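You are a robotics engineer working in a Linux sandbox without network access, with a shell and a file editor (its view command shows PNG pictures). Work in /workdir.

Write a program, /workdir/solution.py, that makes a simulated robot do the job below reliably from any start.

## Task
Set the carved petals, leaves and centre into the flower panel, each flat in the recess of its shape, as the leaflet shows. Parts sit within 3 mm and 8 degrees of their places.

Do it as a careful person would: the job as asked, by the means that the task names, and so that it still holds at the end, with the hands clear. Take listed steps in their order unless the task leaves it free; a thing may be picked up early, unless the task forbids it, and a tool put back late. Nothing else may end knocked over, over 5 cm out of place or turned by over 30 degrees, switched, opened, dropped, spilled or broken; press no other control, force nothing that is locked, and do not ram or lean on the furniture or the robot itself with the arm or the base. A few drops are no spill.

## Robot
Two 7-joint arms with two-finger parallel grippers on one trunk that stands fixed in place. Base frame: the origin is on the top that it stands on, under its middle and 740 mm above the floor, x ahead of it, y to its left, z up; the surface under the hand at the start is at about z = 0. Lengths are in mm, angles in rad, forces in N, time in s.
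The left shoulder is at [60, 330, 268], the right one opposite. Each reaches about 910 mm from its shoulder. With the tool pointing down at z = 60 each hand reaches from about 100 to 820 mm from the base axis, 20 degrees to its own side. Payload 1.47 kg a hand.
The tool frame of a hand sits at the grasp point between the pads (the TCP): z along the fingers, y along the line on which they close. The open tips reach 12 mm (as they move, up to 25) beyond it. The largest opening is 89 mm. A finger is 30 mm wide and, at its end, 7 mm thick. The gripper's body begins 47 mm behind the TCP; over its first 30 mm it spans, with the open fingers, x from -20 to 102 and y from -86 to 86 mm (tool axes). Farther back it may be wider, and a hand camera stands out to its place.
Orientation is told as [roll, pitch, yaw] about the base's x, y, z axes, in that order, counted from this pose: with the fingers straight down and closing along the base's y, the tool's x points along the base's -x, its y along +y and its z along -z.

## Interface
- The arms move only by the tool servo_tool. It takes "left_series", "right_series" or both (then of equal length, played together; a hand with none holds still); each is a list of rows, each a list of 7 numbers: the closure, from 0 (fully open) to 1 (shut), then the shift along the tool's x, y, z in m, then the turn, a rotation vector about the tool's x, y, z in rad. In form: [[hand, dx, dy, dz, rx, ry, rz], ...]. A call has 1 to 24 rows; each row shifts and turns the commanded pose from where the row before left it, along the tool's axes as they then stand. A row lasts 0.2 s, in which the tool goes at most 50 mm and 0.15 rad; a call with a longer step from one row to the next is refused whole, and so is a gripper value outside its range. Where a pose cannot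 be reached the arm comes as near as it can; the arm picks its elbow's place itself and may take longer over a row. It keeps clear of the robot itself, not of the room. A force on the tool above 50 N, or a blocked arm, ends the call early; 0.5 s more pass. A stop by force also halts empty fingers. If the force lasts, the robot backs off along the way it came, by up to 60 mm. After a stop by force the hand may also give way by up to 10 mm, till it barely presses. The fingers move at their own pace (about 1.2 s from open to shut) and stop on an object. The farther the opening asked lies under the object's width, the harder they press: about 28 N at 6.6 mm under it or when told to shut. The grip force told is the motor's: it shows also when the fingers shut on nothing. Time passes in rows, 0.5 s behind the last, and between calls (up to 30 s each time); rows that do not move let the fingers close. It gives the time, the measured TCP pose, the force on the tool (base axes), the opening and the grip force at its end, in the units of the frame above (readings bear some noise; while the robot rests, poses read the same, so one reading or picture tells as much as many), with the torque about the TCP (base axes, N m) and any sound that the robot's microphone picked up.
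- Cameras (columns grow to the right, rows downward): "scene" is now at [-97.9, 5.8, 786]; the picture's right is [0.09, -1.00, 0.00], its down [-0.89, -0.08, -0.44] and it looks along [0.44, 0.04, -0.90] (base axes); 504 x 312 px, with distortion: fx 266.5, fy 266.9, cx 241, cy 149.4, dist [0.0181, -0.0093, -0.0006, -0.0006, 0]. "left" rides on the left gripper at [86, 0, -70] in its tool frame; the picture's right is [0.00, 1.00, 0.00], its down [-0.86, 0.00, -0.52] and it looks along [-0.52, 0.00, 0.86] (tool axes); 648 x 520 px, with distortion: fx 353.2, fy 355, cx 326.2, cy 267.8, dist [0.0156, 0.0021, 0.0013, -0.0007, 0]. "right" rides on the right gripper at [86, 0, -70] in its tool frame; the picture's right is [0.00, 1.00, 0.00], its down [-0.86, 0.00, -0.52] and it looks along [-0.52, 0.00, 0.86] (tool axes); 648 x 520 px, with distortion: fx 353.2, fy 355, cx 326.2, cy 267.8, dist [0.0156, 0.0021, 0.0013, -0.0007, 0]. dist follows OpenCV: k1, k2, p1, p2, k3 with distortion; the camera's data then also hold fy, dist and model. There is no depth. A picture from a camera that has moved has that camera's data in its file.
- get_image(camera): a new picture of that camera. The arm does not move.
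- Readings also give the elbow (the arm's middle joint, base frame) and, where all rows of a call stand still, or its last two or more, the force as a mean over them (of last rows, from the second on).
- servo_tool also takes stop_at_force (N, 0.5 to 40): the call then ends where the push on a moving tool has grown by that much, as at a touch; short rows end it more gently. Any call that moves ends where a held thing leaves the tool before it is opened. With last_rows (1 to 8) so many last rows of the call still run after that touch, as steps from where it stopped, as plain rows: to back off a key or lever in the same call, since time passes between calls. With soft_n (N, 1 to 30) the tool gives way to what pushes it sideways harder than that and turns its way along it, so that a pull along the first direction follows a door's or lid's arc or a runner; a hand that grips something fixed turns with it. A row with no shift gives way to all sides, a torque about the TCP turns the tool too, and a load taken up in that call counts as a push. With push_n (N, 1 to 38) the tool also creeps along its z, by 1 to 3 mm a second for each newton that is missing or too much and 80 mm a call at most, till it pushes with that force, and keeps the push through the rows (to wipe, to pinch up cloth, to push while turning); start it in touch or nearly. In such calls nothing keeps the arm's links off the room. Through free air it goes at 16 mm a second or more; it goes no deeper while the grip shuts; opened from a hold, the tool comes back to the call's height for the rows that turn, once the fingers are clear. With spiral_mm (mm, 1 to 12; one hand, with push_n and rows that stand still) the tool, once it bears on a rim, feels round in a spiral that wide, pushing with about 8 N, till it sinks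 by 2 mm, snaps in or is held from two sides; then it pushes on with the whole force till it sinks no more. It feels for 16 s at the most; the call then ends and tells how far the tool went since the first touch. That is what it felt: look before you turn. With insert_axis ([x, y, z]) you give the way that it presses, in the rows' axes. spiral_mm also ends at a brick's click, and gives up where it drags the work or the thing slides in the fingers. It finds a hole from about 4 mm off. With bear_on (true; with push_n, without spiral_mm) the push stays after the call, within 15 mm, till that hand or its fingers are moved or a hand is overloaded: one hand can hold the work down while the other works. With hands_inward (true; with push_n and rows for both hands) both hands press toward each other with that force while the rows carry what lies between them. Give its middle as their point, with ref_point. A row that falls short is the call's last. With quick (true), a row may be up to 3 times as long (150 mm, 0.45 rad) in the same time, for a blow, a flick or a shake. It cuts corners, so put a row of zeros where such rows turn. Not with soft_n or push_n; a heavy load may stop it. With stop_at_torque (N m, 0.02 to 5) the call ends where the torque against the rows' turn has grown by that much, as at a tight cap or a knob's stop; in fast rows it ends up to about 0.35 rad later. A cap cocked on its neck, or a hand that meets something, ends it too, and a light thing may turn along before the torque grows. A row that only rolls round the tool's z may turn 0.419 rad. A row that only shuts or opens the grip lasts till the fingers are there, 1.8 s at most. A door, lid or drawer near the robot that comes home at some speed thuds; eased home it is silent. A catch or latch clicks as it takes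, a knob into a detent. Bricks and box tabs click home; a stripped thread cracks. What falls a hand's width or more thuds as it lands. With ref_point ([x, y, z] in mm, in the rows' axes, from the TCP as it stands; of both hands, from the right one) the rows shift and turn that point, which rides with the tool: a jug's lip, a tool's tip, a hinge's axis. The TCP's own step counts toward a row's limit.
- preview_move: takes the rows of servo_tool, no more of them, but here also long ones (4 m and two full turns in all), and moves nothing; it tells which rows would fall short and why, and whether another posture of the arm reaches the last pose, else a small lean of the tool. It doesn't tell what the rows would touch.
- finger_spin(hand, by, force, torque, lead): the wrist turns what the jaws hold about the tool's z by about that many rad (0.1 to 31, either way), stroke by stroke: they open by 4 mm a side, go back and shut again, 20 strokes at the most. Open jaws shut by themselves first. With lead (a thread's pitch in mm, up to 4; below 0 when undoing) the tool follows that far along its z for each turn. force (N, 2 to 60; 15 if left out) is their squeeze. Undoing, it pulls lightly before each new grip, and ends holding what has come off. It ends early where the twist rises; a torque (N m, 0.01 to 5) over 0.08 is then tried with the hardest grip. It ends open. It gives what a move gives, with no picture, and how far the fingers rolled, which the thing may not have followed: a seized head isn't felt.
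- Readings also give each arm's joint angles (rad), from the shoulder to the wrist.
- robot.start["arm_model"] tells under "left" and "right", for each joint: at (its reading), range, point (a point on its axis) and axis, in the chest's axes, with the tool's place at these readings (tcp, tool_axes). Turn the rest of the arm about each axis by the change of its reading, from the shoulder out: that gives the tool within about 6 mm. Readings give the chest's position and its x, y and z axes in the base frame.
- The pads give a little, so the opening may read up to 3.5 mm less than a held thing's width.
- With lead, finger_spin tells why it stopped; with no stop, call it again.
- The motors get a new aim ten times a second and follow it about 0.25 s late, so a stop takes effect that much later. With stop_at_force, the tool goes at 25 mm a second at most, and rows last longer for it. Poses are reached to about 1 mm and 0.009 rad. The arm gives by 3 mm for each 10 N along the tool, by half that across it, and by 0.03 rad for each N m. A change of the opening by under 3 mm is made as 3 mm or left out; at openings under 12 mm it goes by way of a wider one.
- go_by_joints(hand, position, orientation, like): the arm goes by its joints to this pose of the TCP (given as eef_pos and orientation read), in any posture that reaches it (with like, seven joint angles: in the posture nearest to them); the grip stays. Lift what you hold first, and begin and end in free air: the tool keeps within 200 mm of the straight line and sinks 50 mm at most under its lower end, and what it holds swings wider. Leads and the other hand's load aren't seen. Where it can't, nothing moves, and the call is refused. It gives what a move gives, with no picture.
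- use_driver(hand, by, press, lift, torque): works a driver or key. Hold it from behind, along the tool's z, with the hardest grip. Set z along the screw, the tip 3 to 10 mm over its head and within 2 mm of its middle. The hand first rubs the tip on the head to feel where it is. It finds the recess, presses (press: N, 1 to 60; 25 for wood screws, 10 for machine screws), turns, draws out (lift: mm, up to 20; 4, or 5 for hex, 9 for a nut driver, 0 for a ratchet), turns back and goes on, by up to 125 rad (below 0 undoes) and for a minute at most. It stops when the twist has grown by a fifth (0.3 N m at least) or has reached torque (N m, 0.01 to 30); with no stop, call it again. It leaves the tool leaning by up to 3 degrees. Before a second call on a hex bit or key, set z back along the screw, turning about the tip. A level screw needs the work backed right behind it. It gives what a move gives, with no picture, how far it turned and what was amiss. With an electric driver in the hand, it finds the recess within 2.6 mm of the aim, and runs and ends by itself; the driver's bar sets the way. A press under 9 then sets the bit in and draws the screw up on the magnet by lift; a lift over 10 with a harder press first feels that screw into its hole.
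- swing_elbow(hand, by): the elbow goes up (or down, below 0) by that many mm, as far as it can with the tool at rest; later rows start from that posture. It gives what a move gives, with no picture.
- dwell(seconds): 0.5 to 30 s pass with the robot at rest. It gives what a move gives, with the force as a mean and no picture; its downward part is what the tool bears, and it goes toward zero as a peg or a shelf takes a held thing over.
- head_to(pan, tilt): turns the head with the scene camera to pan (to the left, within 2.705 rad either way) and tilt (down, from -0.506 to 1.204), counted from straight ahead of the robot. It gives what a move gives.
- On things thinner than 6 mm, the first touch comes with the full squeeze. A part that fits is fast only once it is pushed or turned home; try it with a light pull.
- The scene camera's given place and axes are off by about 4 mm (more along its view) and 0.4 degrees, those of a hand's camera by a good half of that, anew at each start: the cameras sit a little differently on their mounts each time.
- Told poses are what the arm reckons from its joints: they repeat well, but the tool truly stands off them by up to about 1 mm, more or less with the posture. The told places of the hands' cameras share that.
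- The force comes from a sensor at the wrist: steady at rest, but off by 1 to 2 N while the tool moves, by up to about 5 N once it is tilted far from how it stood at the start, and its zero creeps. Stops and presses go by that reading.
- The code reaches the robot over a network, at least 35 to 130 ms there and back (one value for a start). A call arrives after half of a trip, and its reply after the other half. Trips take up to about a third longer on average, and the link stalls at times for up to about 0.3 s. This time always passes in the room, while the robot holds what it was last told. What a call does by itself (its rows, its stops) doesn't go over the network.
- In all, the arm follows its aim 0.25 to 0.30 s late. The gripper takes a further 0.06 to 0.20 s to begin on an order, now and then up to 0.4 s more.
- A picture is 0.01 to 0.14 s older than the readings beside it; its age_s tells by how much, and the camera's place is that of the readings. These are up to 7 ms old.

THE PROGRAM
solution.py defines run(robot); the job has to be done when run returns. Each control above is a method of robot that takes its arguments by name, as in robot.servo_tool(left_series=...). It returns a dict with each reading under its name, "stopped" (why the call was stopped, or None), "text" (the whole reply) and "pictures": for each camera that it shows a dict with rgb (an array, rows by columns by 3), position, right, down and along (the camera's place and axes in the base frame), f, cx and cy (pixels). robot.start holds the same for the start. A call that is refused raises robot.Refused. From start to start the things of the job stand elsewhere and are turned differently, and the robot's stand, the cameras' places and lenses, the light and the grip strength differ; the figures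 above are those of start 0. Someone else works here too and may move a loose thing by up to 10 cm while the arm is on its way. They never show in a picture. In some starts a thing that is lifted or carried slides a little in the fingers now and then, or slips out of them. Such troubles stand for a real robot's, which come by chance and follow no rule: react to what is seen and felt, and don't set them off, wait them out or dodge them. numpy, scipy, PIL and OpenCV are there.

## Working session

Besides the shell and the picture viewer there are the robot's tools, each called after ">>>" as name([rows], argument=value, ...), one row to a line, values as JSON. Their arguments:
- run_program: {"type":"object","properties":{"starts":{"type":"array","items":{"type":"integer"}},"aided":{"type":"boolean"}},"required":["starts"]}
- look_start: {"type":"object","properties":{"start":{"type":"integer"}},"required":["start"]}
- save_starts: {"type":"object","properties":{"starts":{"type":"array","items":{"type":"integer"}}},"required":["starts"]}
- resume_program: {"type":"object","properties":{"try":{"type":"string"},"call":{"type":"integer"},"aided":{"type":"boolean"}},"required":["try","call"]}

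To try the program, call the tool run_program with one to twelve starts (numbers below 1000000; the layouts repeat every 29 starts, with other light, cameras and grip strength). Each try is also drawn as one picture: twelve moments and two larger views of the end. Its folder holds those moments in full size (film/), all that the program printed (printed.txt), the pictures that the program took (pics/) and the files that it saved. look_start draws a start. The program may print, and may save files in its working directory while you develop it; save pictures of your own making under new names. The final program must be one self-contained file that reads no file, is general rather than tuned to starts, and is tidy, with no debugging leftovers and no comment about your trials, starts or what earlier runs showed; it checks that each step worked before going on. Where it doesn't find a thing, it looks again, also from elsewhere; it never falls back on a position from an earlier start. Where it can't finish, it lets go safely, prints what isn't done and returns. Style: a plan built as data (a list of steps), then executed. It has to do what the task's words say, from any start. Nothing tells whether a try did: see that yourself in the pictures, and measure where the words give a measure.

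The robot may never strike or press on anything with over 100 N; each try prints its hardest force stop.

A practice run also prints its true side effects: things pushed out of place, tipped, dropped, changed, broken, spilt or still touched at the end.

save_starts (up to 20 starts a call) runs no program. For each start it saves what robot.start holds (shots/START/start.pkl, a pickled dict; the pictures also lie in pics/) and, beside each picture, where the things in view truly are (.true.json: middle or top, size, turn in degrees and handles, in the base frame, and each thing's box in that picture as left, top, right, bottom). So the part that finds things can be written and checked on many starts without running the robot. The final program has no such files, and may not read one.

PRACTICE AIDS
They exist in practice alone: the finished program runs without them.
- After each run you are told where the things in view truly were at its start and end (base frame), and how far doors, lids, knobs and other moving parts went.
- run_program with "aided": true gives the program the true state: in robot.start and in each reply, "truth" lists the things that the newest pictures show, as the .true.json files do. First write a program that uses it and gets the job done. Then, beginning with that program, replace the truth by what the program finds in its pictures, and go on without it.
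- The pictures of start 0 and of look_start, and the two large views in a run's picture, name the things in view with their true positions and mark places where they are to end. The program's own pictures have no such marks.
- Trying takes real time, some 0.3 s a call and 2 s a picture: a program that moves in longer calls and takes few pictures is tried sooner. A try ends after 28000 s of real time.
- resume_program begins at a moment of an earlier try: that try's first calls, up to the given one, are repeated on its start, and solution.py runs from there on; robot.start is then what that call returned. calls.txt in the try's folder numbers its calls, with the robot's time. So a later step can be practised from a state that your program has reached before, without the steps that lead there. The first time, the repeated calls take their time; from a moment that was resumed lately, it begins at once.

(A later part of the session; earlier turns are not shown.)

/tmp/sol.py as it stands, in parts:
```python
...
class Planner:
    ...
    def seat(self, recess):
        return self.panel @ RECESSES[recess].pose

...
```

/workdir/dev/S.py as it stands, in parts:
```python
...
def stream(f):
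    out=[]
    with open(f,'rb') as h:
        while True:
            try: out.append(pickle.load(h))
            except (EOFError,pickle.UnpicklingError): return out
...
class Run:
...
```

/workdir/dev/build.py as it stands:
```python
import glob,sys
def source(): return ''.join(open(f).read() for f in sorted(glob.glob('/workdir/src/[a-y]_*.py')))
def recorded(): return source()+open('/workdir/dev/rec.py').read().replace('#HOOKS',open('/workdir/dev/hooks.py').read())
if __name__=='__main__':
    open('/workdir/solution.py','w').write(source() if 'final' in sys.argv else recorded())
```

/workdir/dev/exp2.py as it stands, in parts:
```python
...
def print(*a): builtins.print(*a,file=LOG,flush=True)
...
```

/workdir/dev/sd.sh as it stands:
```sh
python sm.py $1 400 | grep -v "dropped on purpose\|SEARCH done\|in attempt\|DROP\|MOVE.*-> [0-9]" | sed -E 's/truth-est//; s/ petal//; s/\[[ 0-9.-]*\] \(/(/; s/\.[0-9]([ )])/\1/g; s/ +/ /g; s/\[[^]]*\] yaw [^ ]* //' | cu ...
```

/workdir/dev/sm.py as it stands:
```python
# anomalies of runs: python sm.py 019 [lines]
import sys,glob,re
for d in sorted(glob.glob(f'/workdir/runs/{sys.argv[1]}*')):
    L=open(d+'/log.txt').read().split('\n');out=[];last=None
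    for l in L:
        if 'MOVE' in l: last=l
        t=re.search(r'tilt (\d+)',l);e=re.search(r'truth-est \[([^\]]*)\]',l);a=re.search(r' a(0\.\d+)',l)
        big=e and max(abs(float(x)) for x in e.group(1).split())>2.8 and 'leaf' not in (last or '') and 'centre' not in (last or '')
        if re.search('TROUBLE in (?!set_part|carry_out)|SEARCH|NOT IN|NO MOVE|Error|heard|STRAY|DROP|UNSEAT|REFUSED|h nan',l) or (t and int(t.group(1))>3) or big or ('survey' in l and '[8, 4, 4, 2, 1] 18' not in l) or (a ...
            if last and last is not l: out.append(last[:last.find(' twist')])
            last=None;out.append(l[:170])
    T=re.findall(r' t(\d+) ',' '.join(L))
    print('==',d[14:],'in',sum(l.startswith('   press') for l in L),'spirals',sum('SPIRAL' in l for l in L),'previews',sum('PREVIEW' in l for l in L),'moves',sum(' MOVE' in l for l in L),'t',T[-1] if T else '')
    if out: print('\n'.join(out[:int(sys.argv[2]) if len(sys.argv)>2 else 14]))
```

>>> run_program(starts=[47,52,53,54,55,56,57,58,59,60,61,64], aided=true)

```text
start 47: the program ran to its end; ended at 1009 s after 600 calls; force stops 0; side effects: none; picture: runs/025_start47/film.png
truly, at the start (base frame, mm): round petal middle [245.0, -442.0, 10.0], turned -159.0 degrees; round petal middle [480.0, -478.0, 10.0], turned -135.0 degrees; round petal middle [152.0, -175.0, 10.0], turned -11.0 degrees; round petal middle [430.0, -491.0, 10.0], turned 163.0 degrees; round petal middle [599.0, -424.0, 10.0], turned 31.0 degrees; round petal middle [276.0, -390.0, 10.0], turned 26.0 degrees; round petal middle [527.0, -413.0, 10.0], turned 88.0 degrees; round petal middle [490.0, -136.0, 10.0], turned 120.0 degrees; long petal middle [373.0, 332.0, 8.0], turned -86.0 degrees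; long petal middle [644.0, 116.0, 8.0], turned -57.0 degrees; long petal middle [309.0, 173.0, 8.0], turned -97.0 degrees; long petal middle [456.0, 27.0, 8.0], turned -67.0 degrees; short petal middle [385.0, 236.0, 8.0], turned -52.0 degrees; short petal middle [403.0, 106.0, 8.0], turned 13.0 degrees; short petal middle [139.0, 234.0, 8.0], turned 5.0 degrees; short petal middle [216.0, 180.0, 8.0], turned 174.0 degrees
truly, at the end (base frame, mm): round petal middle [293.0, -137.0, 22.0], turned 157.0 degrees; round petal middle [311.0, -181.0, 22.0], turned -113.0 degrees; round petal middle [337.0, -120.0, 22.0], turned 67.0 degrees; round petal middle [294.0, -162.0, 22.0], turned -158.0 degrees; round petal middle [355.0, -138.0, 22.0], turned 22.0 degrees; round petal middle [311.0, -119.0, 22.0], turned 111.0 degrees; round petal middle [337.0, -181.0, 22.0], turned -68.0 degrees; round petal middle [355.0, -163.0, 22.0], turned -23.0 degrees; long petal middle [374.0, -201.0, 20.0], turned -45.0 degrees; long petal middle [375.0, -100.0, 20.0], turned 45.0 degrees; long petal middle [274.0, -200.0, 20.0], turned -135.0 degrees; long petal middle [274.0, -100.0, 20.0], turned 136.0 degrees; short petal middle [324.0, -214.0, 20.0], turned -87.0 degrees; short petal middle [388.0, -150.0, 20.0], turned 3.0 degrees; short petal middle [324.0, -86.0, 20.0], turned 89.0 degrees; short petal middle [259.0, -150.0, 20.0], turned -179.0 degrees

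start 52: the program ran to its end; ended at 882 s after 513 calls; force stops 0; side effects: none; picture: runs/025_start52/film.png
truly, at the start (base frame, mm): round petal middle [323.0, -456.0, 10.0], turned -35.0 degrees; round petal middle [325.0, -367.0, 10.0], turned -117.0 degrees; round petal middle [508.0, -483.0, 10.0], turned -116.0 degrees; round petal middle [385.0, -514.0, 10.0], turned -70.0 degrees; round petal middle [201.0, -114.0, 10.0], turned -95.0 degrees; round petal middle [170.0, -405.0, 10.0], turned 77.0 degrees; round petal middle [222.0, -456.0, 10.0], turned -169.0 degrees; round petal middle [478.0, -293.0, 10.0], turned -99.0 degrees; long petal middle [308.0, 91.0, 8.0], turned -57.0 degrees; long petal middle [147.0, 239.0, 8.0], turned 72.0 degrees; long petal middle [177.0, 55.0, 8.0], turned -66.0 degrees; long petal middle [474.0, 46.0, 8.0], turned 24.0 degrees; short petal middle [446.0, 304.0, 8.0], turned 84.0 degrees; short petal middle [400.0, 120.0, 8.0], turned -59.0 degrees; short petal middle [464.0, 205.0, 8.0], turned -94.0 degrees; short petal middle [563.0, 135.0, 8.0], turned 19.0 degrees
truly, at the end (base frame, mm): round petal middle [355.0, -137.0, 22.0], turned 19.0 degrees; round petal middle [337.0, -119.0, 22.0], turned 69.0 degrees; round petal middle [294.0, -138.0, 22.0], turned 158.0 degrees; round petal middle [293.0, -163.0, 22.0], turned -156.0 degrees; round petal middle [311.0, -119.0, 22.0], turned 113.0 degrees; round petal middle [337.0, -181.0, 22.0], turned -66.0 degrees; round petal middle [311.0, -181.0, 22.0], turned -110.0 degrees; round petal middle [354.0, -163.0, 22.0], turned -24.0 degrees; long petal middle [274.0, -100.0, 20.0], turned 136.0 degrees; long petal middle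 [374.0, -200.0, 20.0], turned -45.0 degrees; long petal middle [274.0, -201.0, 20.0], turned -136.0 degrees; long petal middle [374.0, -99.0, 20.0], turned 45.0 degrees; short petal middle [324.0, -214.0, 20.0], turned -89.0 degrees; short petal middle [260.0, -150.0, 20.0], turned -179.0 degrees; short petal middle [388.0, -150.0, 20.0], turned 2.0 degrees; short petal middle [324.0, -86.0, 20.0], turned 91.0 degrees

start 53: the program ran to its end; ended at 881 s after 527 calls; force stops 0; side effects: none; picture: runs/025_start53/film.png
truly, at the start (base frame, mm): round petal middle [349.0, -288.0, 10.0], turned -71.0 degrees; round petal middle [485.0, -230.0, 10.0], turned 0.0 degrees; round petal middle [213.0, -137.0, 10.0], turned 154.0 degrees; round petal middle [541.0, -307.0, 10.0], turned 23.0 degrees; round petal middle [444.0, -295.0, 10.0], turned 25.0 degrees; round petal middle [488.0, -397.0, 10.0], turned -58.0 degrees; long petal middle [512.0, 209.0, 8.0], turned -34.0 degrees; long petal middle [507.0, 317.0, 8.0], turned 94.0 degrees; long petal middle [143.0, 211.0, 8.0], turned -94.0 degrees; long petal middle [324.0, 431.0, 8.0], turned -51.0 degrees; short petal middle [286.0, 348.0, 8.0], turned -163.0 degrees; short petal middle [212.0, 192.0, 8.0], turned -69.0 degrees; short petal middle [197.0, 84.0, 8.0], turned 42.0 degrees; short petal middle [435.0, 391.0, 8.0], turned 83.0 degrees; carved leaf middle [423.0, 208.0, 8.0], turned 168.0 degrees; carved leaf middle [466.0, -141.0, 8.0], turned 71.0 degrees
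truly, at the end (base frame, mm): round petal middle [355.0, -37.0, 22.0], turned 24.0 degrees; round petal middle [312.0, -81.0, 22.0], turned -113.0 degrees; round petal middle [354.0, -63.0, 22.0], turned -23.0 degrees; round petal middle [337.0, -81.0, 22.0], turned -68.0 degrees; round petal middle [293.0, -37.0, 22.0], turned 158.0 degrees; round petal middle [311.0, -19.0, 22.0], turned 112.0 degrees; round petal middle [337.0, -19.0, 22.0], turned 68.0 degrees; round petal middle [293.0, -62.0, 22.0], turned -158.0 degrees; long petal middle [274.0, -100.0, 20.0], turned -134.0 degrees; long petal middle [274.0, 0.0, 20.0], turned 135.0 degrees; long petal middle [374.0, 0.0, 20.0], turned 45.0 degrees; long petal middle [375.0, -100.0, 20.0], turned -45.0 degrees; short petal middle [324.0, 14.0, 20.0], turned 90.0 degrees; short petal middle [388.0, -50.0, 20.0], turned 2.0 degrees; short petal middle [260.0, -50.0, 20.0], turned -180.0 degrees; short petal middle [324.0, -114.0, 20.0], turned -90.0 degrees

start 54: the program ran to its end; ended at 1321 s after 753 calls; force stops 0; side effects: none; picture: runs/025_start54/film.png
truly, at the start (base frame, mm): round petal middle [361.0, -320.0, 10.0], turned 82.0 degrees; round petal middle [105.0, -104.0, 10.0], turned 126.0 degrees; round petal middle [165.0, -88.0, 10.0], turned -1.0 degrees; round petal middle [421.0, -280.0, 10.0], turned -80.0 degrees; round petal middle [427.0, -429.0, 10.0], turned 131.0 degrees; round petal middle [151.0, -217.0, 10.0], turned -11.0 degrees; round petal middle [529.0, -348.0, 10.0], turned 45.0 degrees; long petal middle [106.0, 155.0, 8.0], turned 1.0 degrees; long petal middle [406.0, 77.0, 8.0], turned 179.0 degrees; long petal middle [131.0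, 60.0, 8.0], turned 146.0 degrees; long petal middle [448.0, 362.0, 8.0], turned -112.0 degrees; short petal middle [46.0, 212.0, 8.0], turned -82.0 degrees; short petal middle [423.0, 263.0, 8.0], turned 176.0 degrees; short petal middle [296.0, 229.0, 8.0], turned 175.0 degrees; short petal middle [242.0, 397.0, 8.0], turned -144.0 degrees; carved leaf middle [414.0, -40.0, 8.0], turned 104.0 degrees
truly, at the end (base frame, mm): round petal middle [243.0, -63.0, 22.0], turned -163.0 degrees; round petal middle [261.0, -19.0, 22.0], turned 108.0 degrees; round petal middle [305.0, -38.0, 22.0], turned 23.0 degrees; round petal middle [287.0, -81.0, 22.0], turned -68.0 degrees; round petal middle [305.0, -62.0, 22.0], turned -23.0 degrees; round petal middle [262.0, -81.0, 22.0], turned -113.0 degrees; round petal middle [286.0, -19.0, 22.0], turned 67.0 degrees; round petal middle [243.0, -38.0, 22.0], turned 157.0 degrees; long petal middle [324.0, -101.0, 20.0], turned -45.0 degrees; long petal middle [223.0, 0.0, 20.0], turned 135.0 degrees; long petal middle [224.0, -100.0, 20.0], turned -135.0 degrees; long petal middle [324.0, 0.0, 20.0], turned 45.0 degrees; short petal middle [338.0, -50.0, 20.0], turned 1.0 degrees; short petal middle [274.0, 14.0, 20.0], turned 90.0 degrees; short petal middle [274.0, -114.0, 20.0], turned -90.0 degrees; short petal middle [210.0, -50.0, 20.0], turned -179.0 degrees

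start 55: the program ran to its end; ended at 799 s after 488 calls; force stops 0; side effects: none; picture: runs/025_start55/film.png
truly, at the start (base frame, mm): round petal middle [297.0, -308.0, 10.0], turned -74.0 degrees; round petal middle [521.0, -364.0, 10.0], turned 133.0 degrees; round petal middle [294.0, -404.0, 10.0], turned 61.0 degrees; round petal middle [236.0, -360.0, 10.0], turned -38.0 degrees; round petal middle [194.0, -238.0, 10.0], turned -56.0 degrees; round petal middle [479.0, -433.0, 10.0], turned -121.0 degrees; round petal middle [117.0, -213.0, 10.0], turned 79.0 degrees; round petal middle [453.0, -348.0, 10.0], turned -12.0 degrees; long petal middle [123.0, 176.0, 8.0], turned -67.0 degrees; long petal middle [238.0, 168.0, 8.0], turned -130.0 degrees; long petal middle [350.0, 399.0, 8.0], turned -149.0 degrees; long petal middle [355.0, 245.0, 8.0], turned -119.0 degrees; short petal middle [459.0, 261.0, 8.0], turned 0.0 degrees; short petal middle [441.0, 66.0, 8.0], turned -22.0 degrees; short petal middle [671.0, 263.0, 8.0], turned 6.0 degrees; short petal middle [550.0, 253.0, 8.0], turned 70.0 degrees
truly, at the end (base frame, mm): round petal middle [311.0, -19.0, 22.0], turned 114.0 degrees; round petal middle [293.0, -63.0, 22.0], turned -157.0 degrees; round petal middle [293.0, -37.0, 22.0], turned 159.0 degrees; round petal middle [337.0, -19.0, 22.0], turned 67.0 degrees; round petal middle [355.0, -37.0, 22.0], turned 23.0 degrees; round petal middle [311.0, -81.0, 22.0], turned -112.0 degrees; round petal middle [355.0, -63.0, 22.0], turned -22.0 degrees; round petal middle [337.0, -80.0, 22.0], turned -66.0 degrees; long petal middle [374.0, -100.0, 20.0], turned -45.0 degrees; long petal middle [274.0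, -100.0, 20.0], turned -135.0 degrees; long petal middle [374.0, 0.0, 20.0], turned 45.0 degrees; long petal middle [274.0, 1.0, 20.0], turned 135.0 degrees; short petal middle [324.0, -114.0, 20.0], turned -90.0 degrees; short petal middle [260.0, -50.0, 20.0], turned -179.0 degrees; short petal middle [324.0, 14.0, 20.0], turned 91.0 degrees; short petal middle [388.0, -49.0, 20.0], turned -1.0 degrees

start 56: the program ran to its end; ended at 1239 s after 724 calls; force stops 0; side effects: none; picture: runs/025_start56/film.png
truly, at the start (base frame, mm): round petal middle [453.0, -336.0, 10.0], turned 144.0 degrees; round petal middle [225.0, -291.0, 10.0], turned -95.0 degrees; round petal middle [537.0, -295.0, 10.0], turned 163.0 degrees; round petal middle [449.0, -254.0, 10.0], turned -68.0 degrees; round petal middle [176.0, -44.0, 10.0], turned -23.0 degrees; round petal middle [285.0, -336.0, 10.0], turned -94.0 degrees; round petal middle [461.0, -422.0, 10.0], turned 47.0 degrees; round petal middle [373.0, -419.0, 10.0], turned 68.0 degrees; long petal middle [477.0, 164.0, 8.0], turned 169.0 degrees; long petal middle [168.0, 137.0, 8.0], turned -30.0 degrees; long petal middle [147.0, 30.0, 8.0], turned 120.0 degrees; long petal middle [488.0, 248.0, 8.0], turned -171.0 degrees; short petal middle [312.0, 233.0, 8.0], turned 80.0 degrees; short petal middle [396.0, 421.0, 8.0], turned -67.0 degrees; short petal middle [347.0, 345.0, 8.0], turned 24.0 degrees; short petal middle [166.0, 322.0, 8.0], turned 164.0 degrees
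truly, at the end (base frame, mm): round petal middle [311.0, -81.0, 22.0], turned -113.0 degrees; round petal middle [355.0, -63.0, 22.0], turned -17.0 degrees; round petal middle [355.0, -37.0, 22.0], turned 23.0 degrees; round petal middle [311.0, -20.0, 22.0], turned 113.0 degrees; round petal middle [336.0, -81.0, 22.0], turned -65.0 degrees; round petal middle [336.0, -20.0, 22.0], turned 68.0 degrees; round petal middle [293.0, -63.0, 22.0], turned -159.0 degrees; round petal middle [293.0, -37.0, 22.0], turned 156.0 degrees; long petal middle [274.0, -101.0, 20.0], turned -136.0 degrees; long petal middle [374.0, -100.0, 20.0], turned -44.0 degrees; long petal middle [374.0, 0.0, 20.0], turned 46.0 degrees; long petal middle [274.0, 0.0, 20.0], turned 136.0 degrees; short petal middle [324.0, 14.0, 20.0], turned 90.0 degrees; short petal middle [388.0, -50.0, 20.0], turned 0.0 degrees; short petal middle [324.0, -114.0, 20.0], turned -89.0 degrees; short petal middle [260.0, -50.0, 20.0], turned 180.0 degrees

start 57: the program ran to its end; ended at 716 s after 461 calls; force stops 0; side effects: none; picture: runs/025_start57/film.png
truly, at the start (base frame, mm): round petal middle [355.0, -439.0, 10.0], turned -3.0 degrees; round petal middle [297.0, -310.0, 10.0], turned 141.0 degrees; round petal middle [170.0, 16.0, 10.0], turned -39.0 degrees; round petal middle [156.0, -210.0, 10.0], turned -81.0 degrees; round petal middle [369.0, -365.0, 10.0], turned 151.0 degrees; round petal middle [193.0, -304.0, 10.0], turned 179.0 degrees; round petal middle [467.0, -429.0, 10.0], turned 104.0 degrees; round petal middle [485.0, -306.0, 10.0], turned 120.0 degrees; long petal middle [311.0, 223.0, 8.0], turned 172.0 degrees; long petal middle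 [411.0, 360.0, 8.0], turned -46.0 degrees; long petal middle [474.0, 88.0, 8.0], turned 15.0 degrees; long petal middle [388.0, 237.0, 8.0], turned -119.0 degrees; short petal middle [464.0, 196.0, 8.0], turned -38.0 degrees; short petal middle [154.0, 206.0, 8.0], turned 6.0 degrees; short petal middle [524.0, 343.0, 8.0], turned 31.0 degrees; short petal middle [548.0, 268.0, 8.0], turned 139.0 degrees
truly, at the end (base frame, mm): round petal middle [337.0, -80.0, 22.0], turned -66.0 degrees; round petal middle [312.0, -19.0, 22.0], turned 110.0 degrees; round petal middle [311.0, -81.0, 22.0], turned -112.0 degrees; round petal middle [355.0, -62.0, 22.0], turned -23.0 degrees; round petal middle [294.0, -37.0, 22.0], turned 155.0 degrees; round petal middle [355.0, -37.0, 22.0], turned 23.0 degrees; round petal middle [293.0, -63.0, 22.0], turned -155.0 degrees; round petal middle [337.0, -20.0, 22.0], turned 67.0 degrees; long petal middle [274.0, 0.0, 20.0], turned 135.0 degrees; long petal middle [374.0, -101.0, 20.0], turned -44.0 degrees; long petal middle [274.0, -100.0, 20.0], turned -135.0 degrees; long petal middle [375.0, 0.0, 20.0], turned 45.0 degrees; short petal middle [260.0, -50.0, 20.0], turned -177.0 degrees; short petal middle [388.0, -50.0, 20.0], turned 1.0 degrees; short petal middle [324.0, -114.0, 20.0], turned -90.0 degrees; short petal middle [324.0, 14.0, 20.0], turned 91.0 degrees

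start 58: the program ran to its end; ended at 1184 s after 659 calls; force stops 0; side effects: none; picture: runs/025_start58/film.png
truly, at the start (base frame, mm): round petal middle [505.0, -386.0, 10.0], turned 164.0 degrees; round petal middle [370.0, -375.0, 10.0], turned -71.0 degrees; round petal middle [291.0, -273.0, 10.0], turned 165.0 degrees; round petal middle [384.0, -146.0, 10.0], turned 59.0 degrees; round petal middle [273.0, -358.0, 10.0], turned 59.0 degrees; round petal middle [88.0, -183.0, 10.0], turned 59.0 degrees; round petal middle [460.0, -295.0, 10.0], turned -177.0 degrees; round petal middle [486.0, -249.0, 10.0], turned 176.0 degrees; long petal middle [77.0, 115.0, 8.0], turned -46.0 degrees; long petal middle [235.0, 447.0, 8.0], turned 2.0 degrees; long petal middle [357.0, 418.0, 8.0], turned -155.0 degrees; long petal middle [367.0, 314.0, 8.0], turned 177.0 degrees; short petal middle [503.0, 338.0, 8.0], turned 98.0 degrees; short petal middle [471.0, 472.0, 8.0], turned 92.0 degrees; short petal middle [163.0, 213.0, 8.0], turned 103.0 degrees; short petal middle [203.0, 294.0, 8.0], turned -126.0 degrees
truly, at the end (base frame, mm): round petal middle [287.0, -30.0, 22.0], turned -68.0 degrees; round petal middle [243.0, 13.0, 22.0], turned 158.0 degrees; round petal middle [287.0, 31.0, 22.0], turned 68.0 degrees; round petal middle [262.0, 31.0, 22.0], turned 111.0 degrees; round petal middle [304.0, 13.0, 22.0], turned 21.0 degrees; round petal middle [304.0, -12.0, 22.0], turned -21.0 degrees; long petal middle [324.0, -50.0, 20.0], turned -44.0 degrees; long petal middle [224.0, -50.0, 20.0], turned -134.0 degrees; long petal middle [223.0, 50.0, 20.0], turned 135.0 degrees; long petal middle [324.0, 50.0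, 20.0], turned 45.0 degrees; short petal middle [210.0, 0.0, 20.0], turned -177.0 degrees; short petal middle [274.0, -64.0, 20.0], turned -89.0 degrees; short petal middle [274.0, 64.0, 20.0], turned 88.0 degrees; short petal middle [338.0, 0.0, 20.0], turned 1.0 degrees; carved leaf middle [285.0, -133.0, 20.0], turned -66.0 degrees; carved leaf middle [262.0, 134.0, 20.0], turned 114.0 degrees

start 59: the program ran to its end; ended at 773 s after 487 calls; force stops 0; side effects: none; picture: runs/025_start59/film.png
truly, at the start (base frame, mm): round petal middle [566.0, -480.0, 10.0], turned -22.0 degrees; round petal middle [423.0, -475.0, 10.0], turned -121.0 degrees; round petal middle [289.0, -395.0, 10.0], turned 112.0 degrees; round petal middle [458.0, -205.0, 10.0], turned -178.0 degrees; round petal middle [481.0, -469.0, 10.0], turned -41.0 degrees; round petal middle [369.0, -425.0, 10.0], turned -49.0 degrees; long petal middle [419.0, 345.0, 8.0], turned -90.0 degrees; long petal middle [142.0, 112.0, 8.0], turned -169.0 degrees; long petal middle [249.0, 144.0, 8.0], turned 66.0 degrees; long petal middle [138.0, 192.0, 8.0], turned -13.0 degrees; short petal middle [463.0, -9.0, 8.0], turned -75.0 degrees; short petal middle [351.0, 184.0, 8.0], turned -15.0 degrees; short petal middle [373.0, 247.0, 8.0], turned -142.0 degrees; short petal middle [236.0, 312.0, 8.0], turned 156.0 degrees; carved leaf middle [544.0, 191.0, 8.0], turned 57.0 degrees; carved leaf middle [163.0, -88.0, 8.0], turned 78.0 degrees
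truly, at the end (base frame, mm): round petal middle [311.0, -119.0, 22.0], turned 111.0 degrees; round petal middle [293.0, -137.0, 22.0], turned 157.0 degrees; round petal middle [294.0, -163.0, 22.0], turned -156.0 degrees; round petal middle [311.0, -181.0, 22.0], turned -112.0 degrees; round petal middle [355.0, -137.0, 22.0], turned 23.0 degrees; round petal middle [355.0, -163.0, 22.0], turned -23.0 degrees; round petal middle [337.0, -180.0, 22.0], turned -66.0 degrees; round petal middle [337.0, -119.0, 22.0], turned 67.0 degrees; long petal middle [274.0, -99.0, 20.0], turned 135.0 degrees; long petal middle [274.0, -200.0, 20.0], turned -135.0 degrees; long petal middle [374.0, -100.0, 20.0], turned 45.0 degrees; long petal middle [374.0, -200.0, 20.0], turned -45.0 degrees; short petal middle [388.0, -150.0, 20.0], turned -1.0 degrees; short petal middle [324.0, -215.0, 20.0], turned -90.0 degrees; short petal middle [324.0, -86.0, 20.0], turned 91.0 degrees; short petal middle [260.0, -150.0, 20.0], turned -179.0 degrees

start 60: the program ran to its end; ended at 1097 s after 644 calls; force stops 0; side effects: none; picture: runs/025_start60/film.png
truly, at the start (base frame, mm): round petal middle [197.0, -88.0, 10.0], turned 12.0 degrees; round petal middle [465.0, -227.0, 10.0], turned -172.0 degrees; round petal middle [333.0, -400.0, 10.0], turned -82.0 degrees; round petal middle [458.0, -274.0, 10.0], turned 158.0 degrees; round petal middle [510.0, -317.0, 10.0], turned 82.0 degrees; round petal middle [206.0, -245.0, 10.0], turned 13.0 degrees; round petal middle [316.0, -270.0, 10.0], turned -157.0 degrees; round petal middle [385.0, -402.0, 10.0], turned -128.0 degrees; long petal middle [444.0, 254.0, 8.0], turned -95.0 degrees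; long petal middle [119.0, 64.0, 8.0], turned -107.0 degrees; long petal middle [512.0, 253.0, 8.0], turned -78.0 degrees; long petal middle [371.0, 385.0, 8.0], turned 107.0 degrees; short petal middle [359.0, 278.0, 8.0], turned -130.0 degrees; short petal middle [447.0, 175.0, 8.0], turned -46.0 degrees; carved leaf middle [310.0, 179.0, 8.0], turned -97.0 degrees; carved leaf middle [470.0, -143.0, 8.0], turned 63.0 degrees
truly, at the end (base frame, mm): round petal middle [355.0, -37.0, 22.0], turned 25.0 degrees; round petal middle [293.0, -37.0, 22.0], turned 156.0 degrees; round petal middle [336.0, -19.0, 22.0], turned 69.0 degrees; round petal middle [311.0, -20.0, 22.0], turned 113.0 degrees; round petal middle [294.0, -63.0, 22.0], turned -159.0 degrees; round petal middle [355.0, -63.0, 22.0], turned -17.0 degrees; round petal middle [337.0, -80.0, 22.0], turned -66.0 degrees; round petal middle [311.0, -80.0, 22.0], turned -113.0 degrees; long petal middle [374.0, -100.0, 20.0], turned -44.0 degrees; long petal middle [374.0, 0.0, 20.0], turned 46.0 degrees; long petal middle [274.0, -101.0, 20.0], turned -135.0 degrees; long petal middle [274.0, 1.0, 20.0], turned 135.0 degrees; short petal middle [324.0, 14.0, 20.0], turned 90.0 degrees; short petal middle [388.0, -50.0, 20.0], turned 0.0 degrees; short petal middle [324.0, -114.0, 20.0], turned -87.0 degrees; short petal middle [260.0, -50.0, 20.0], turned -179.0 degrees

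start 61: the program ran to its end; ended at 523 s after 289 calls; force stops 0; side effects: none; picture: runs/025_start61/film.png
truly, at the start (base frame, mm): round petal middle [301.0, -366.0, 10.0], turned -34.0 degrees; round petal middle [459.0, -164.0, 10.0], turned 82.0 degrees; round petal middle [447.0, -44.0, 10.0], turned 13.0 degrees; round petal middle [357.0, -350.0, 10.0], turned 53.0 degrees; round petal middle [228.0, -355.0, 10.0], turned 114.0 degrees; round petal middle [138.0, -99.0, 10.0], turned 109.0 degrees; round petal middle [533.0, -387.0, 10.0], turned 129.0 degrees; round petal middle [568.0, -312.0, 10.0], turned 31.0 degrees; long petal middle [205.0, 344.0, 8.0], turned -151.0 degrees; long petal middle [297.0, 262.0, 8.0], turned 120.0 degrees; long petal middle [401.0, 323.0, 8.0], turned 25.0 degrees; long petal middle [484.0, 291.0, 8.0], turned -154.0 degrees; short petal middle [159.0, 249.0, 8.0], turned -153.0 degrees; short petal middle [430.0, 439.0, 8.0], turned 26.0 degrees; short petal middle [170.0, 89.0, 8.0], turned 45.0 degrees; short petal middle [291.0, 430.0, 8.0], turned 128.0 degrees
truly, at the end (base frame, mm): round petal middle [337.0, -81.0, 22.0], turned -68.0 degrees; round petal middle [337.0, -19.0, 22.0], turned 69.0 degrees; round petal middle [355.0, -37.0, 22.0], turned 23.0 degrees; round petal middle [293.0, -63.0, 22.0], turned -159.0 degrees; round petal middle [228.0, -355.0, 10.0], turned 114.0 degrees; round petal middle [293.0, -37.0, 22.0], turned 157.0 degrees; round petal middle [311.0, -81.0, 22.0], turned -113.0 degrees; round petal middle [312.0, -20.0, 22.0], turned 112.0 degrees; long petal middle [205.0, 344.0, 8.0], turned -151.0 degrees; long petal middle [297.0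, 262.0, 8.0], turned 120.0 degrees; long petal middle [401.0, 323.0, 8.0], turned 25.0 degrees; long petal middle [484.0, 291.0, 8.0], turned -154.0 degrees; short petal middle [159.0, 249.0, 8.0], turned -153.0 degrees; short petal middle [430.0, 439.0, 8.0], turned 26.0 degrees; short petal middle [170.0, 89.0, 8.0], turned 45.0 degrees; short petal middle [291.0, 430.0, 8.0], turned 128.0 degrees
Not done: a round petal would not go into its recess. Still to be set: 1 x round petal, 4 x long petal, 4 x short petal, 2 x leaf, 1 x centre

start 64: the program ran to its end; ended at 795 s after 481 calls; force stops 0; side effects: none; picture: runs/025_start64/film.png
truly, at the start (base frame, mm): round petal middle [324.0, -425.0, 10.0], turned 107.0 degrees; round petal middle [275.0, -311.0, 10.0], turned -100.0 degrees; round petal middle [445.0, -28.0, 10.0], turned 58.0 degrees; round petal middle [398.0, -420.0, 10.0], turned 143.0 degrees; round petal middle [489.0, -429.0, 10.0], turned 127.0 degrees; round petal middle [187.0, -265.0, 10.0], turned 69.0 degrees; round petal middle [444.0, -172.0, 10.0], turned -33.0 degrees; round petal middle [176.0, -334.0, 10.0], turned 143.0 degrees; long petal middle [164.0, 211.0, 8.0], turned 123.0 degrees; long petal middle [528.0, 260.0, 8.0], turned -35.0 degrees; long petal middle [259.0, 364.0, 8.0], turned -155.0 degrees; long petal middle [281.0, 231.0, 8.0], turned -109.0 degrees; short petal middle [370.0, 269.0, 8.0], turned -27.0 degrees; short petal middle [418.0, 370.0, 8.0], turned 9.0 degrees; short petal middle [538.0, 399.0, 8.0], turned -86.0 degrees; carved leaf middle [389.0, 177.0, 8.0], turned -2.0 degrees
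truly, at the end (base frame, mm): round petal middle [293.0, -37.0, 22.0], turned 155.0 degrees; round petal middle [336.0, -81.0, 22.0], turned -68.0 degrees; round petal middle [311.0, -19.0, 22.0], turned 113.0 degrees; round petal middle [293.0, -63.0, 22.0], turned -159.0 degrees; round petal middle [311.0, -81.0, 22.0], turned -113.0 degrees; round petal middle [355.0, -37.0, 22.0], turned 22.0 degrees; round petal middle [336.0, -19.0, 22.0], turned 66.0 degrees; round petal middle [355.0, -63.0, 22.0], turned -23.0 degrees; long petal middle [374.0, 0.0, 20.0], turned 45.0 degrees; long petal middle [374.0, -100.0, 20.0], turned -45.0 degrees; long petal middle [274.0, 0.0, 20.0], turned 135.0 degrees; long petal middle [274.0, -100.0, 20.0], turned -135.0 degrees; short petal middle [324.0, -114.0, 20.0], turned -90.0 degrees; short petal middle [388.0, -50.0, 20.0], turned 0.0 degrees; short petal middle [260.0, -49.0, 20.0], turned -180.0 degrees; short petal middle [324.0, 14.0, 20.0], turned 91.0 degrees
```

```bash
cd /workdir/dev; python sm.py 025 30 | grep -v "SEARCH done\|hold a0.[67]" | sed -E 's/truth-est//; s/ petal//; s/\.[0-9]([ )])/\1/g; s/ +/ /g' | cut -c1-130
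```

```text
== 025_start47 in 19 spirals 11 previews 0 moves 24 t 988
#61 t132 MOVE right round (429 -491 0 y161 t0) -> 4 w23 o41 lean [0. 0.]/0
 #65 TROUBLE in pick_up the fingers did not close on the round
 STRAY 3 [ 432. -428. 10.] (433 -427 0 y134 t1) q 0.94 [-0 -0 -0.8] yaw 0 true 0
#315 t534 MOVE right long (456 28 0 y-67 t0) -> 9 w32 o39 lean [0. 0.]/0
 hold a0.52 [-0 -1 0 | 0 0 -5.2] w 32 [-0 1 -1.8] yaw 6 tilt 7
#427 t736 MOVE right short (139 235 0 y6 t0) -> 13 w32 o50 lean [ 0. 55.]/55
 #434 TROUBLE in insert a part slipped out of the right hand
 STRAY 3 [280. 116. 10.] (279 111 0 y-64 t3) q 0.92 [-0 0 -0.7] yaw 0 true 0
#516 t890 MOVE right leaf (330 135 0 y136 t0) -> 16 w36 o54 lean [-0. 0.]/0
 UNSEATED leaf h 5 
== 025_start52 in 19 spirals 14 previews 0 moves 21 t 862
== 025_start53 in 19 spirals 9 previews 1 moves 24 t 858
#169 t297 MOVE right round (485 -227 0 y0 t0) -> 5 w25 o43 lean [ 0. -10.]/-10
 UNSEATED round h 5 [0. 0 3.5] yaw 31 tilt 20
== 025_start54 in 19 spirals 17 previews 0 moves 30 t 1296
survey 197s panel (274 -49 0 y0 t0) [8, 4, 4, 2, 1] 17 ['[2 -0 -4 | -0 -0 -0.3]', '[-2 1 0 | 0 -0 -0.2]'] t 99.0
#105 t209 MOVE right round (529 -347 0 y45 t0) -> 3 w26 o44 lean [0. 0.]/0
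 #112 TROUBLE in insert a part slipped out of the right hand
 STRAY 3 [ 248. -140. 30.] (249 -139 38 y147 t179) q 0.96 [ 0 -0 0. ] yaw 1 true 180
#139 t276 MOVE right round (249 -139 38 y147 t179) -> (529 270 12 y-119 t80) w23 o41 lean [ -0. -35.]/65
 STRAY 3 [536. 260. 10.] (525 262 10 y-89 t91) q 0.84 [-0 0 -0.6] yaw 0 true 90
#174 t349 MOVE left round (525 262 10 y-89 t91) -> (415 -119 4 y-115 t26) w25 o44 lean [0. 0.]/65
 STRAY 3 [ 408. -120. 10.] (408 -117 0 y-126 t0) q 0.94 [-0 -0 -0.9] yaw -1 true 0
#326 t601 MOVE right round (167 -284 0 y-9 t0) -> (420 -315 0 y-24 t0) w23 o41 lean [ -0. -28.]/-28
 STRAY 3 [ 380. -364. 10.] (380 -362 0 y-26 t0) q 0.95 [-0 -0 -0.6] yaw -0 true 0
#390 t704 MOVE right long (130 61 0 y146 t0) -> 8 w32 o50 lean [0. 0.]/0
 #397 TROUBLE in insert a part slipped out of the right hand
 STRAY 3 [240. 92. 30.] (235 99 18 y123 t1) q 0.98 [-0 -0 -0.4] yaw -0 true 0
#421 t753 MOVE left long (235 99 18 y123 t1) -> (420 -120 0 y33 t1) w32 o51 lean [-0. 0.]/0
 STRAY 3 [ 416. -124. 20.] (423 -119 0 y33 t2) q 0.96 [-0 -1 -0.4] yaw -0 true 0
#455 t824 MOVE left long (447 362 0 y-112 t0) -> 9 w32 o50 lean [0. 0.]/0
 UNSEATED long h 5 [0 0 3.7] yaw 1 tilt 8
== 025_start55 in 19 spirals 3 previews 0 moves 21 t 773
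== 025_start56 in 19 spirals 17 previews 0 moves 27 t 1214
#103 t193 MOVE right round (460 -421 0 y46 t0) -> 4 w26 o44 lean [0. 0.]/0
 #107 TROUBLE in pick_up the fingers did not close on the round
 STRAY 3 [ 476. -492. 10.] (474 -491 0 y53 t1) q 0.94 [ 0 -0 -0.4] yaw 0 true 0
#131 t242 MOVE right round (474 -491 0 y53 t0) -> 4 w26 o44 lean [0. 0.]/0
 #138 TROUBLE in insert a part slipped out of the right hand
 STRAY 3 [ 336. -192. 30.] (336 -200 22 y170 t88) q 0.80 [ 0 -0 -0.8] yaw -0 true 90
#163 t295 MOVE right round (336 -200 22 y170 t88) -> (442 -356 9 y57 t56) w29 o48 lean [0. 0.]/55
 STRAY 3 [ 452. -368. 10.] (442 -365 9 y65 t89) q 0.90 [0 0 0.1] yaw 0 true 90
#196 t354 MOVE right round (442 -365 9 y65 t89) -> (519 -403 5 y73 t31) w28 o46 lean [-0. 0.]/65
 STRAY 3 [ 520. -396. 10.] (520 -397 0 y76 t0) q 0.97 [-0 -0 -0.5] yaw 0 true 0
#377 t657 MOVE right long (168 136 0 y-30 t0) -> 10 w32 o50 lean [0. 0.]/0
 NOT IN t679 [1 2 3 | -0 -0 -0.2] SPIRAL
#398 t698 MOVE left long (487 247 0 y-170 t0) -> 9 w32 o50 lean [0. 0.]/0
 #405 TROUBLE in insert a part slipped out of the left hand
 STRAY 3 [296. 76. 40.] (293 74 18 y-175 t0) q 0.98 [ 0 0 -0.5] yaw -0 true 0
#435 t771 MOVE left long (293 74 18 y-175 t0) -> (135 -30 0 y94 t0) w32 o50 lean [ 0. -0.]/-0
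 STRAY 3 [136. -36. 20.] (135 -30 0 y93 t1) q 0.98 [-0 0 -0.4] yaw 0 true 0
#509 t889 MOVE left long (476 162 0 y168 t0) -> 10 w33 o51 lean [0. 0.]/0
 UNSEATED long h 4 [ 1 0 -0.3] yaw -1 tilt 0
== 025_start57 in 19 spirals 4 previews 0 moves 19 t 692
#123 t219 MOVE right round (355 -439 0 y-4 t0) -> 6 w26 o44 lean [0. 0.]/0
== 025_start58 in 19 spirals 15 previews 0 moves 26 t 1163
#314 t570 MOVE right long (366 312 0 y176 t0) -> 8 w32 o50 lean [ 0. -10.]/-10
 #321 TROUBLE in insert a part slipped out of the right hand
 STRAY 3 [324. 300. 20.] (320 297 16 y-155 t177) q 0.92 [-0 -0 0. ] yaw 0 true 180
#346 t625 MOVE left long (320 297 16 y-155 t177) -> (457 -311 27 y-1 t79) w32 o51 lean [ -0. -35.]/65
 STRAY 3 [ 448. -332. 20.] (451 -320 14 y38 t89) q 0.91 [ 0 -0 0.5] yaw 0 true 90
#380 t697 MOVE left long (451 -320 14 y38 t89) -> (451 -220 14 y38 t89) w0 o0 lean [-0. 20.]/20
 STRAY 3 [ 448. -332. 20.] (451 -320 14 y39 t89) q 0.89 [ 0 -0 0.4] yaw -0 true 90
#412 t762 MOVE left long (451 -320 14 y39 t89) -> (451 -220 14 y39 t89) w0 o0 lean [-0. 20.]/20
 STRAY 3 [ 448. -332. 20.] (451 -320 14 y40 t89) q 0.92 [ 0 -0 0.5] yaw 0 true 90
#442 t818 MOVE right long (451 -320 14 y40 t89) -> (359 327 6 y112 t17) w57 o75 lean [ -0. -10.]/65
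 STRAY 3 [360. 324. 20.] (358 328 0 y102 t0) q 0.94 [-0 -0 -0.5] yaw 0 true 0
== 025_start59 in 19 spirals 4 previews 0 moves 22 t 743
survey 190s panel (323 -150 0 y0 t0) [8, 4, 4, 2, 1] 17 ['[-1 1 -0 | -0 -0 -0.3]', '[-0 -1 -6 | 0 -0 -0.1]'] t 104.0
== 025_start60 in 19 spirals 10 previews 0 moves 25 t 1067
#84 t174 MOVE right round (314 -269 0 y-156 t0) -> 6 w26 o44 lean [0. 0.]/0
#124 t238 MOVE right round (457 -273 0 y157 t0) -> 3 w26 o44 lean [0. 0.]/0
 #128 TROUBLE in pick_up the fingers did not close on the round
 STRAY 3 [ 496. -332. 10.] (497 -332 -0 y156 t0) q 0.93 [-0 0 -0. ] yaw 0 true 0
#235 t419 MOVE left round (205 -245 0 y-0 t0) -> (465 -45 0 y-165 t0) w23 o41 lean [0. 0.]/0
 STRAY 3 [ 320. -108. 30.] (310 -104 24 y-107 t88) q 0.77 [-0 -0 -0.1] yaw -176 true 90
#267 t479 MOVE right round (310 -104 24 y-107 t88) -> (374 -334 12 y177 t88) w21 o39 lean [-0. -0.]/-0
 STRAY 3 [ 388. -344. 10.] (385 -335 9 y1 t86) q 0.90 [-0 1. 0.6] yaw -1 true 90
#299 t535 MOVE right round (385 -335 9 y1 t86) -> (435 -403 2 y16 t11) w26 o44 lean [ 0. -10.]/65
 STRAY 3 [ 436. -400. 10.] (434 -401 -0 y20 t0) q 0.93 [ 0 0 -0.2] yaw -1 true 0
#414 t720 MOVE left long (117 64 0 y-106 t0) -> 8 w33 o51 lean [0. 0.]/0
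 UNSEATED long h 5 [ 0 -0 -0.3] yaw 1 tilt 0
== 025_start61 in 7 spirals 5 previews 0 moves 27 t 514
== 025_start64 in 19 spirals 6 previews 0 moves 20 t 766
```

```bash
cd /workdir/dev; tail -9 ../runs/025_start61/log.txt | cut -c1-200; for s in 47 53 54 56 60; do grep -B5 -A1 UNSEAT ../runs/025_start$s/log.txt | sed -E 's/truth-est//; s/ petal//;s/ +/ /g; s/the (right|left) tool went since the first touch//' | cut -c1-150; done
```

```text
#274 t489 MOVE left round petal (227.2 -356.0 0.0 y116.6 t0.0) -> 7 w26.5 o44 lean [ 0. 43.]/43 twist 1.81 j3 0.45 (3s)
   NOT SEEN a0.98 truth-est [-0.1  0.7 -0.3] yaw 1.0 tilt 0
#278 t497 MOVE left round petal (228.1 -355.7 0.0 y113.0 t0.0) -> 7 w26.2 o44 lean [ -0. -35.]/-35 twist -1.30 j3 -0.22 (3s)
   NOT SEEN a1.00 truth-est [ 1.   1.1 -0.3] yaw -2.4 tilt 0
#282 t506 MOVE left round petal (227.0 -356.1 0.0 y116.4 t0.0) -> 7 w26.5 o44 lean [ 0. 43.]/43 twist 1.80 j3 0.46 (4s)
   NOT SEEN a0.99 truth-est [ 0.   0.5 -0.3] yaw 1.1 tilt 0
#286 t514 MOVE left round petal (228.0 -355.5 0.0 y112.9 t0.0) -> 7 w26.2 o44 lean [ -0. -35.]/-35 twist -1.29 j3 -0.24 (4s)
   NOT SEEN a0.99 truth-est [ 0.8  1.  -0.3] yaw -2.1 tilt 0
  #287 TROUBLE in set_part a round petal would not go into its recess
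 seen a0.96 
#516 t890 MOVE right leaf (330.0 135.0 0.0 y136.5 t0.0) -> 16 w36.2 o54 lean [-0. 0.]/0 twist -1.33 j3 0.09 (1s)
 seen a0.99 
 hold a0.97 [0.4 -0.2 -0.0 | -0.0 -0.0 -0.0] w 35.9 
 in t906 [0.3 -0.3 2.2 | -0.3 -0.1 -0.4] 
 UNSEATED leaf h 5.0 
#549 t936 MOVE left leaf (329.5 135.4 0.0 y135.6 t0.0) -> 16 w36.2 o54 lean [0. 0.]/0 twist 0.33 j3 0.67 (3s)
#169 t297 MOVE right round (485.5 -227.7 0.0 y0.7 t0.0) -> 5 w25.2 o43 lean [ 0. -10.]/-10 twist 2.06 j3 0.14 (2s)
 seen a1.00 [-0.9 -1.7 -0.3] yaw 0.5 tilt 0
 hold a0.98 [-0.5 0.4 -0.0 | 0.0 -0.0 0.7] w 25.2 [-0.5 -1.2 0.7] yaw -0.0 tilt 1
 #181 t333 [': [1.8, -2.0, -4.8]']
 in t335 [3.3 -1.6 -0.1 | 0.3 -0.2 3.0] SPIRAL
 UNSEATED round h 5.2 [0. 0.3 3.5] yaw 31.4 tilt 20
#203 t367 MOVE right round (485.9 -228.3 0.0 y-0.5 t0.0) -> 5 w26.2 o44 lean [ 0. -35.]/-35 twist 0.97 j3 0.05 (2s)
#455 t824 MOVE left long (447.6 362.6 0.0 y-112.0 t0.0) -> 9 w32.2 o50 lean [0. 0.]/0 twist -1.05 j3 0.58 (3s)
 seen a0.99 [ 1.1 0.2 -0.1] yaw -0.5 tilt 0
 hold a0.97 [-0.4 -0.0 -0.0 | -0.0 0.0 -0.2] w 32.0 [1.3 0.7 0. ] yaw -0.3 tilt 1
 #466 t845 [': [1.1, -0.7, -1.2]']
 in t847 [2.0 -1.8 2.5 | -0.6 0.3 -0.2] SPIRAL
 UNSEATED long h 5.1 [0.5 0.2 3.7] yaw 1.8 tilt 8
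#487 t871 MOVE left long (446.9 361.8 0.0 y-111.5 t0.0) -> 8 w32.2 o50 lean [0. 0.]/0 twist -1.06 j3 0.70 (1s)
#509 t889 MOVE left long (476.7 162.3 0.0 y168.1 t0.0) -> 10 w33.2 o51 lean [0. 0.]/0 twist 2.68 j3 0.21 (4s)
 seen a1.00 [-0.8 1.3 -0.1] yaw 0.4 tilt 0
 hold a1.00 [-0.5 -1.1 -0.0 | -0.0 -0.0 0.5] w 32.9 [-0.4 1.2 0.7] yaw -0.1 tilt 0
 #520 t913 [': [-0.1, 1.6, -2.2]']
 in t916 [0.9 1.2 1.2 | -1.3 -1.7 -1.3] SPIRAL
 UNSEATED long h 4.7 [ 1.1 0.9 -0.3] yaw -1.9 tilt 0
#544 t951 MOVE right long (477.8 162.7 0.0 y168.6 t0.0) -> 10 w33.2 o51 lean [0. 0.]/0 twist -1.64 j3 0.43 (4s)
#414 t720 MOVE left long (117.6 64.0 0.0 y-106.3 t0.0) -> 8 w33.2 o51 lean [0. 0.]/0 twist 0.61 j3 0.66 (1s)
 seen a0.92 [ 0.8 0.6 -0.1] yaw 0.8 tilt 0
 hold a0.98 [-0.9 -1.2 0.0 | 0.0 -0.0 0.8] w 32.8 [1. 1.3 0.6] yaw -0.2 tilt 0
 #425 t741 [': [0.1, -1.3, -2.6]']
 in t744 [1.5 -1.9 2.4 | -0.7 -0.6 -0.9] SPIRAL
 UNSEATED long h 5.0 [ 0.4 -0.5 -0.3] yaw 1.0 tilt 0
#450 t787 MOVE left long (118.2 63.4 0.0 y-107.8 t0.0) -> 8 w32.2 o50 lean [0. 0.]/0 twist -1.68 j3 1.25 (4s)
```

```bash
cd /workdir/dev; export OMP_NUM_THREADS=1 OPENBLAS_NUM_THREADS=1; cat > b17.py <<'E'
from S import *
R=Run('025_start58')
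for k in range(380,389):
    n,a,r=R.calls[k]
    if n=='servo_tool': print(k,len(a['left_series']),a.get('stop_at_force'),r['left_eef_pos'],r['left_force'],r['left_gripper_width'],(r['stopped'] or '')[:60])
import re
Z=[]
for d in glob.glob('/workdir/runs/02[45]*'):
    N=stream(d+'/notes.pkl')
    for a,b in zip(N,N[1:]+[None]):
        if a['kind']=='in' and a['ok']:
            b=[x for x in N if x['kind']=='done' and x['n']>a['n']][0];seat=a['target']@np.linalg.inv(a['held']);Z.append((a['tool'][2,3]-seat[2,3],b['h']))
Z=np.array(Z);print(len(Z),np.histogram(Z[:,0],np.arange(-2,3.1,.5))[0],np.histogram(Z[:,1],np.arange(-2,6.1,.5))[0]);print(Z[(Z[:,0]>1)|(Z[:,1]>1)].T)
E
python b17.py
```

```text
380 23 None [445.8, -312.8, 122.9] [0.1, -0.5, 0.2] 0.0 
381 3 None [446.1, -327.4, 81.2] [0.0, -0.5, 0.2] 0.0 
382 2 None [448.4, -336.4, 72.4] [0.2, -0.4, 0.3] 0.0 
383 1 None [448.5, -336.5, 72.7] [0.1, -0.3, 0.4] 0.0 
384 6 4 [447.9, -336.1, 60.0] [0.1, -0.2, 0.7] 0.0 stopped in row 6 (left hand): the force on the tool changed 
385 24 15 [448.1, -247.1, 58.6] [0.2, -0.5, 0.1] 0.0 
386 3 15 [446.9, -235.7, 58.8] [0.1, -0.3, 0.1] 0.0 
387 3 None [447.8, -236.0, 89.0] [0.1, -0.3, 0.2] 0.0 
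388 22 None [410.4, 572.0, 377.3] [-0.4, 0.5, -0.2] 0.0 
449 [  0  14  68 225  74  22  19  10  15   1] [  0   4  27 184 164  59   3   0   1   1   0   0   0   3   2   0]
[[ 1.7   1.2   1.2   2.2   2.51  2.2   1.2   1.    1.4   1.4   2.3   2.    2.01  1.2   1.5   2.2   2.4   1.5   1.2   0.1   1.    1.9   1.3   1.1  -0.1   1.9   1.3   2.01  0.4   1.6   1.6   2.1
   2.3   2.4   1.1   2.5   1.99  1.2   1.    1.5   2.41  1.11  1.    1.2   2.5   1.5   1.   -0.8   0.49 -0.3   2.2 ]
 [-0.3   0.4   0.4   0.3   0.7   0.7   4.69 -0.3   0.2   0.4   0.3  -0.3   0.79  0.3   0.6  -0.4   0.   -0.1   0.2   2.4   0.1   0.4   0.4  -0.1   5.2  -0.2  -0.6  -0.3   2.8  -0.8  -0.3   0.29
   0.59 -0.1  -0.6   5.09  0.2  -0.3  -0.4   0.2   4.99  0.1  -0.9  -0.4  -0.1   0.1   0.4   1.09  1.29  1.09  5.  ]]
```

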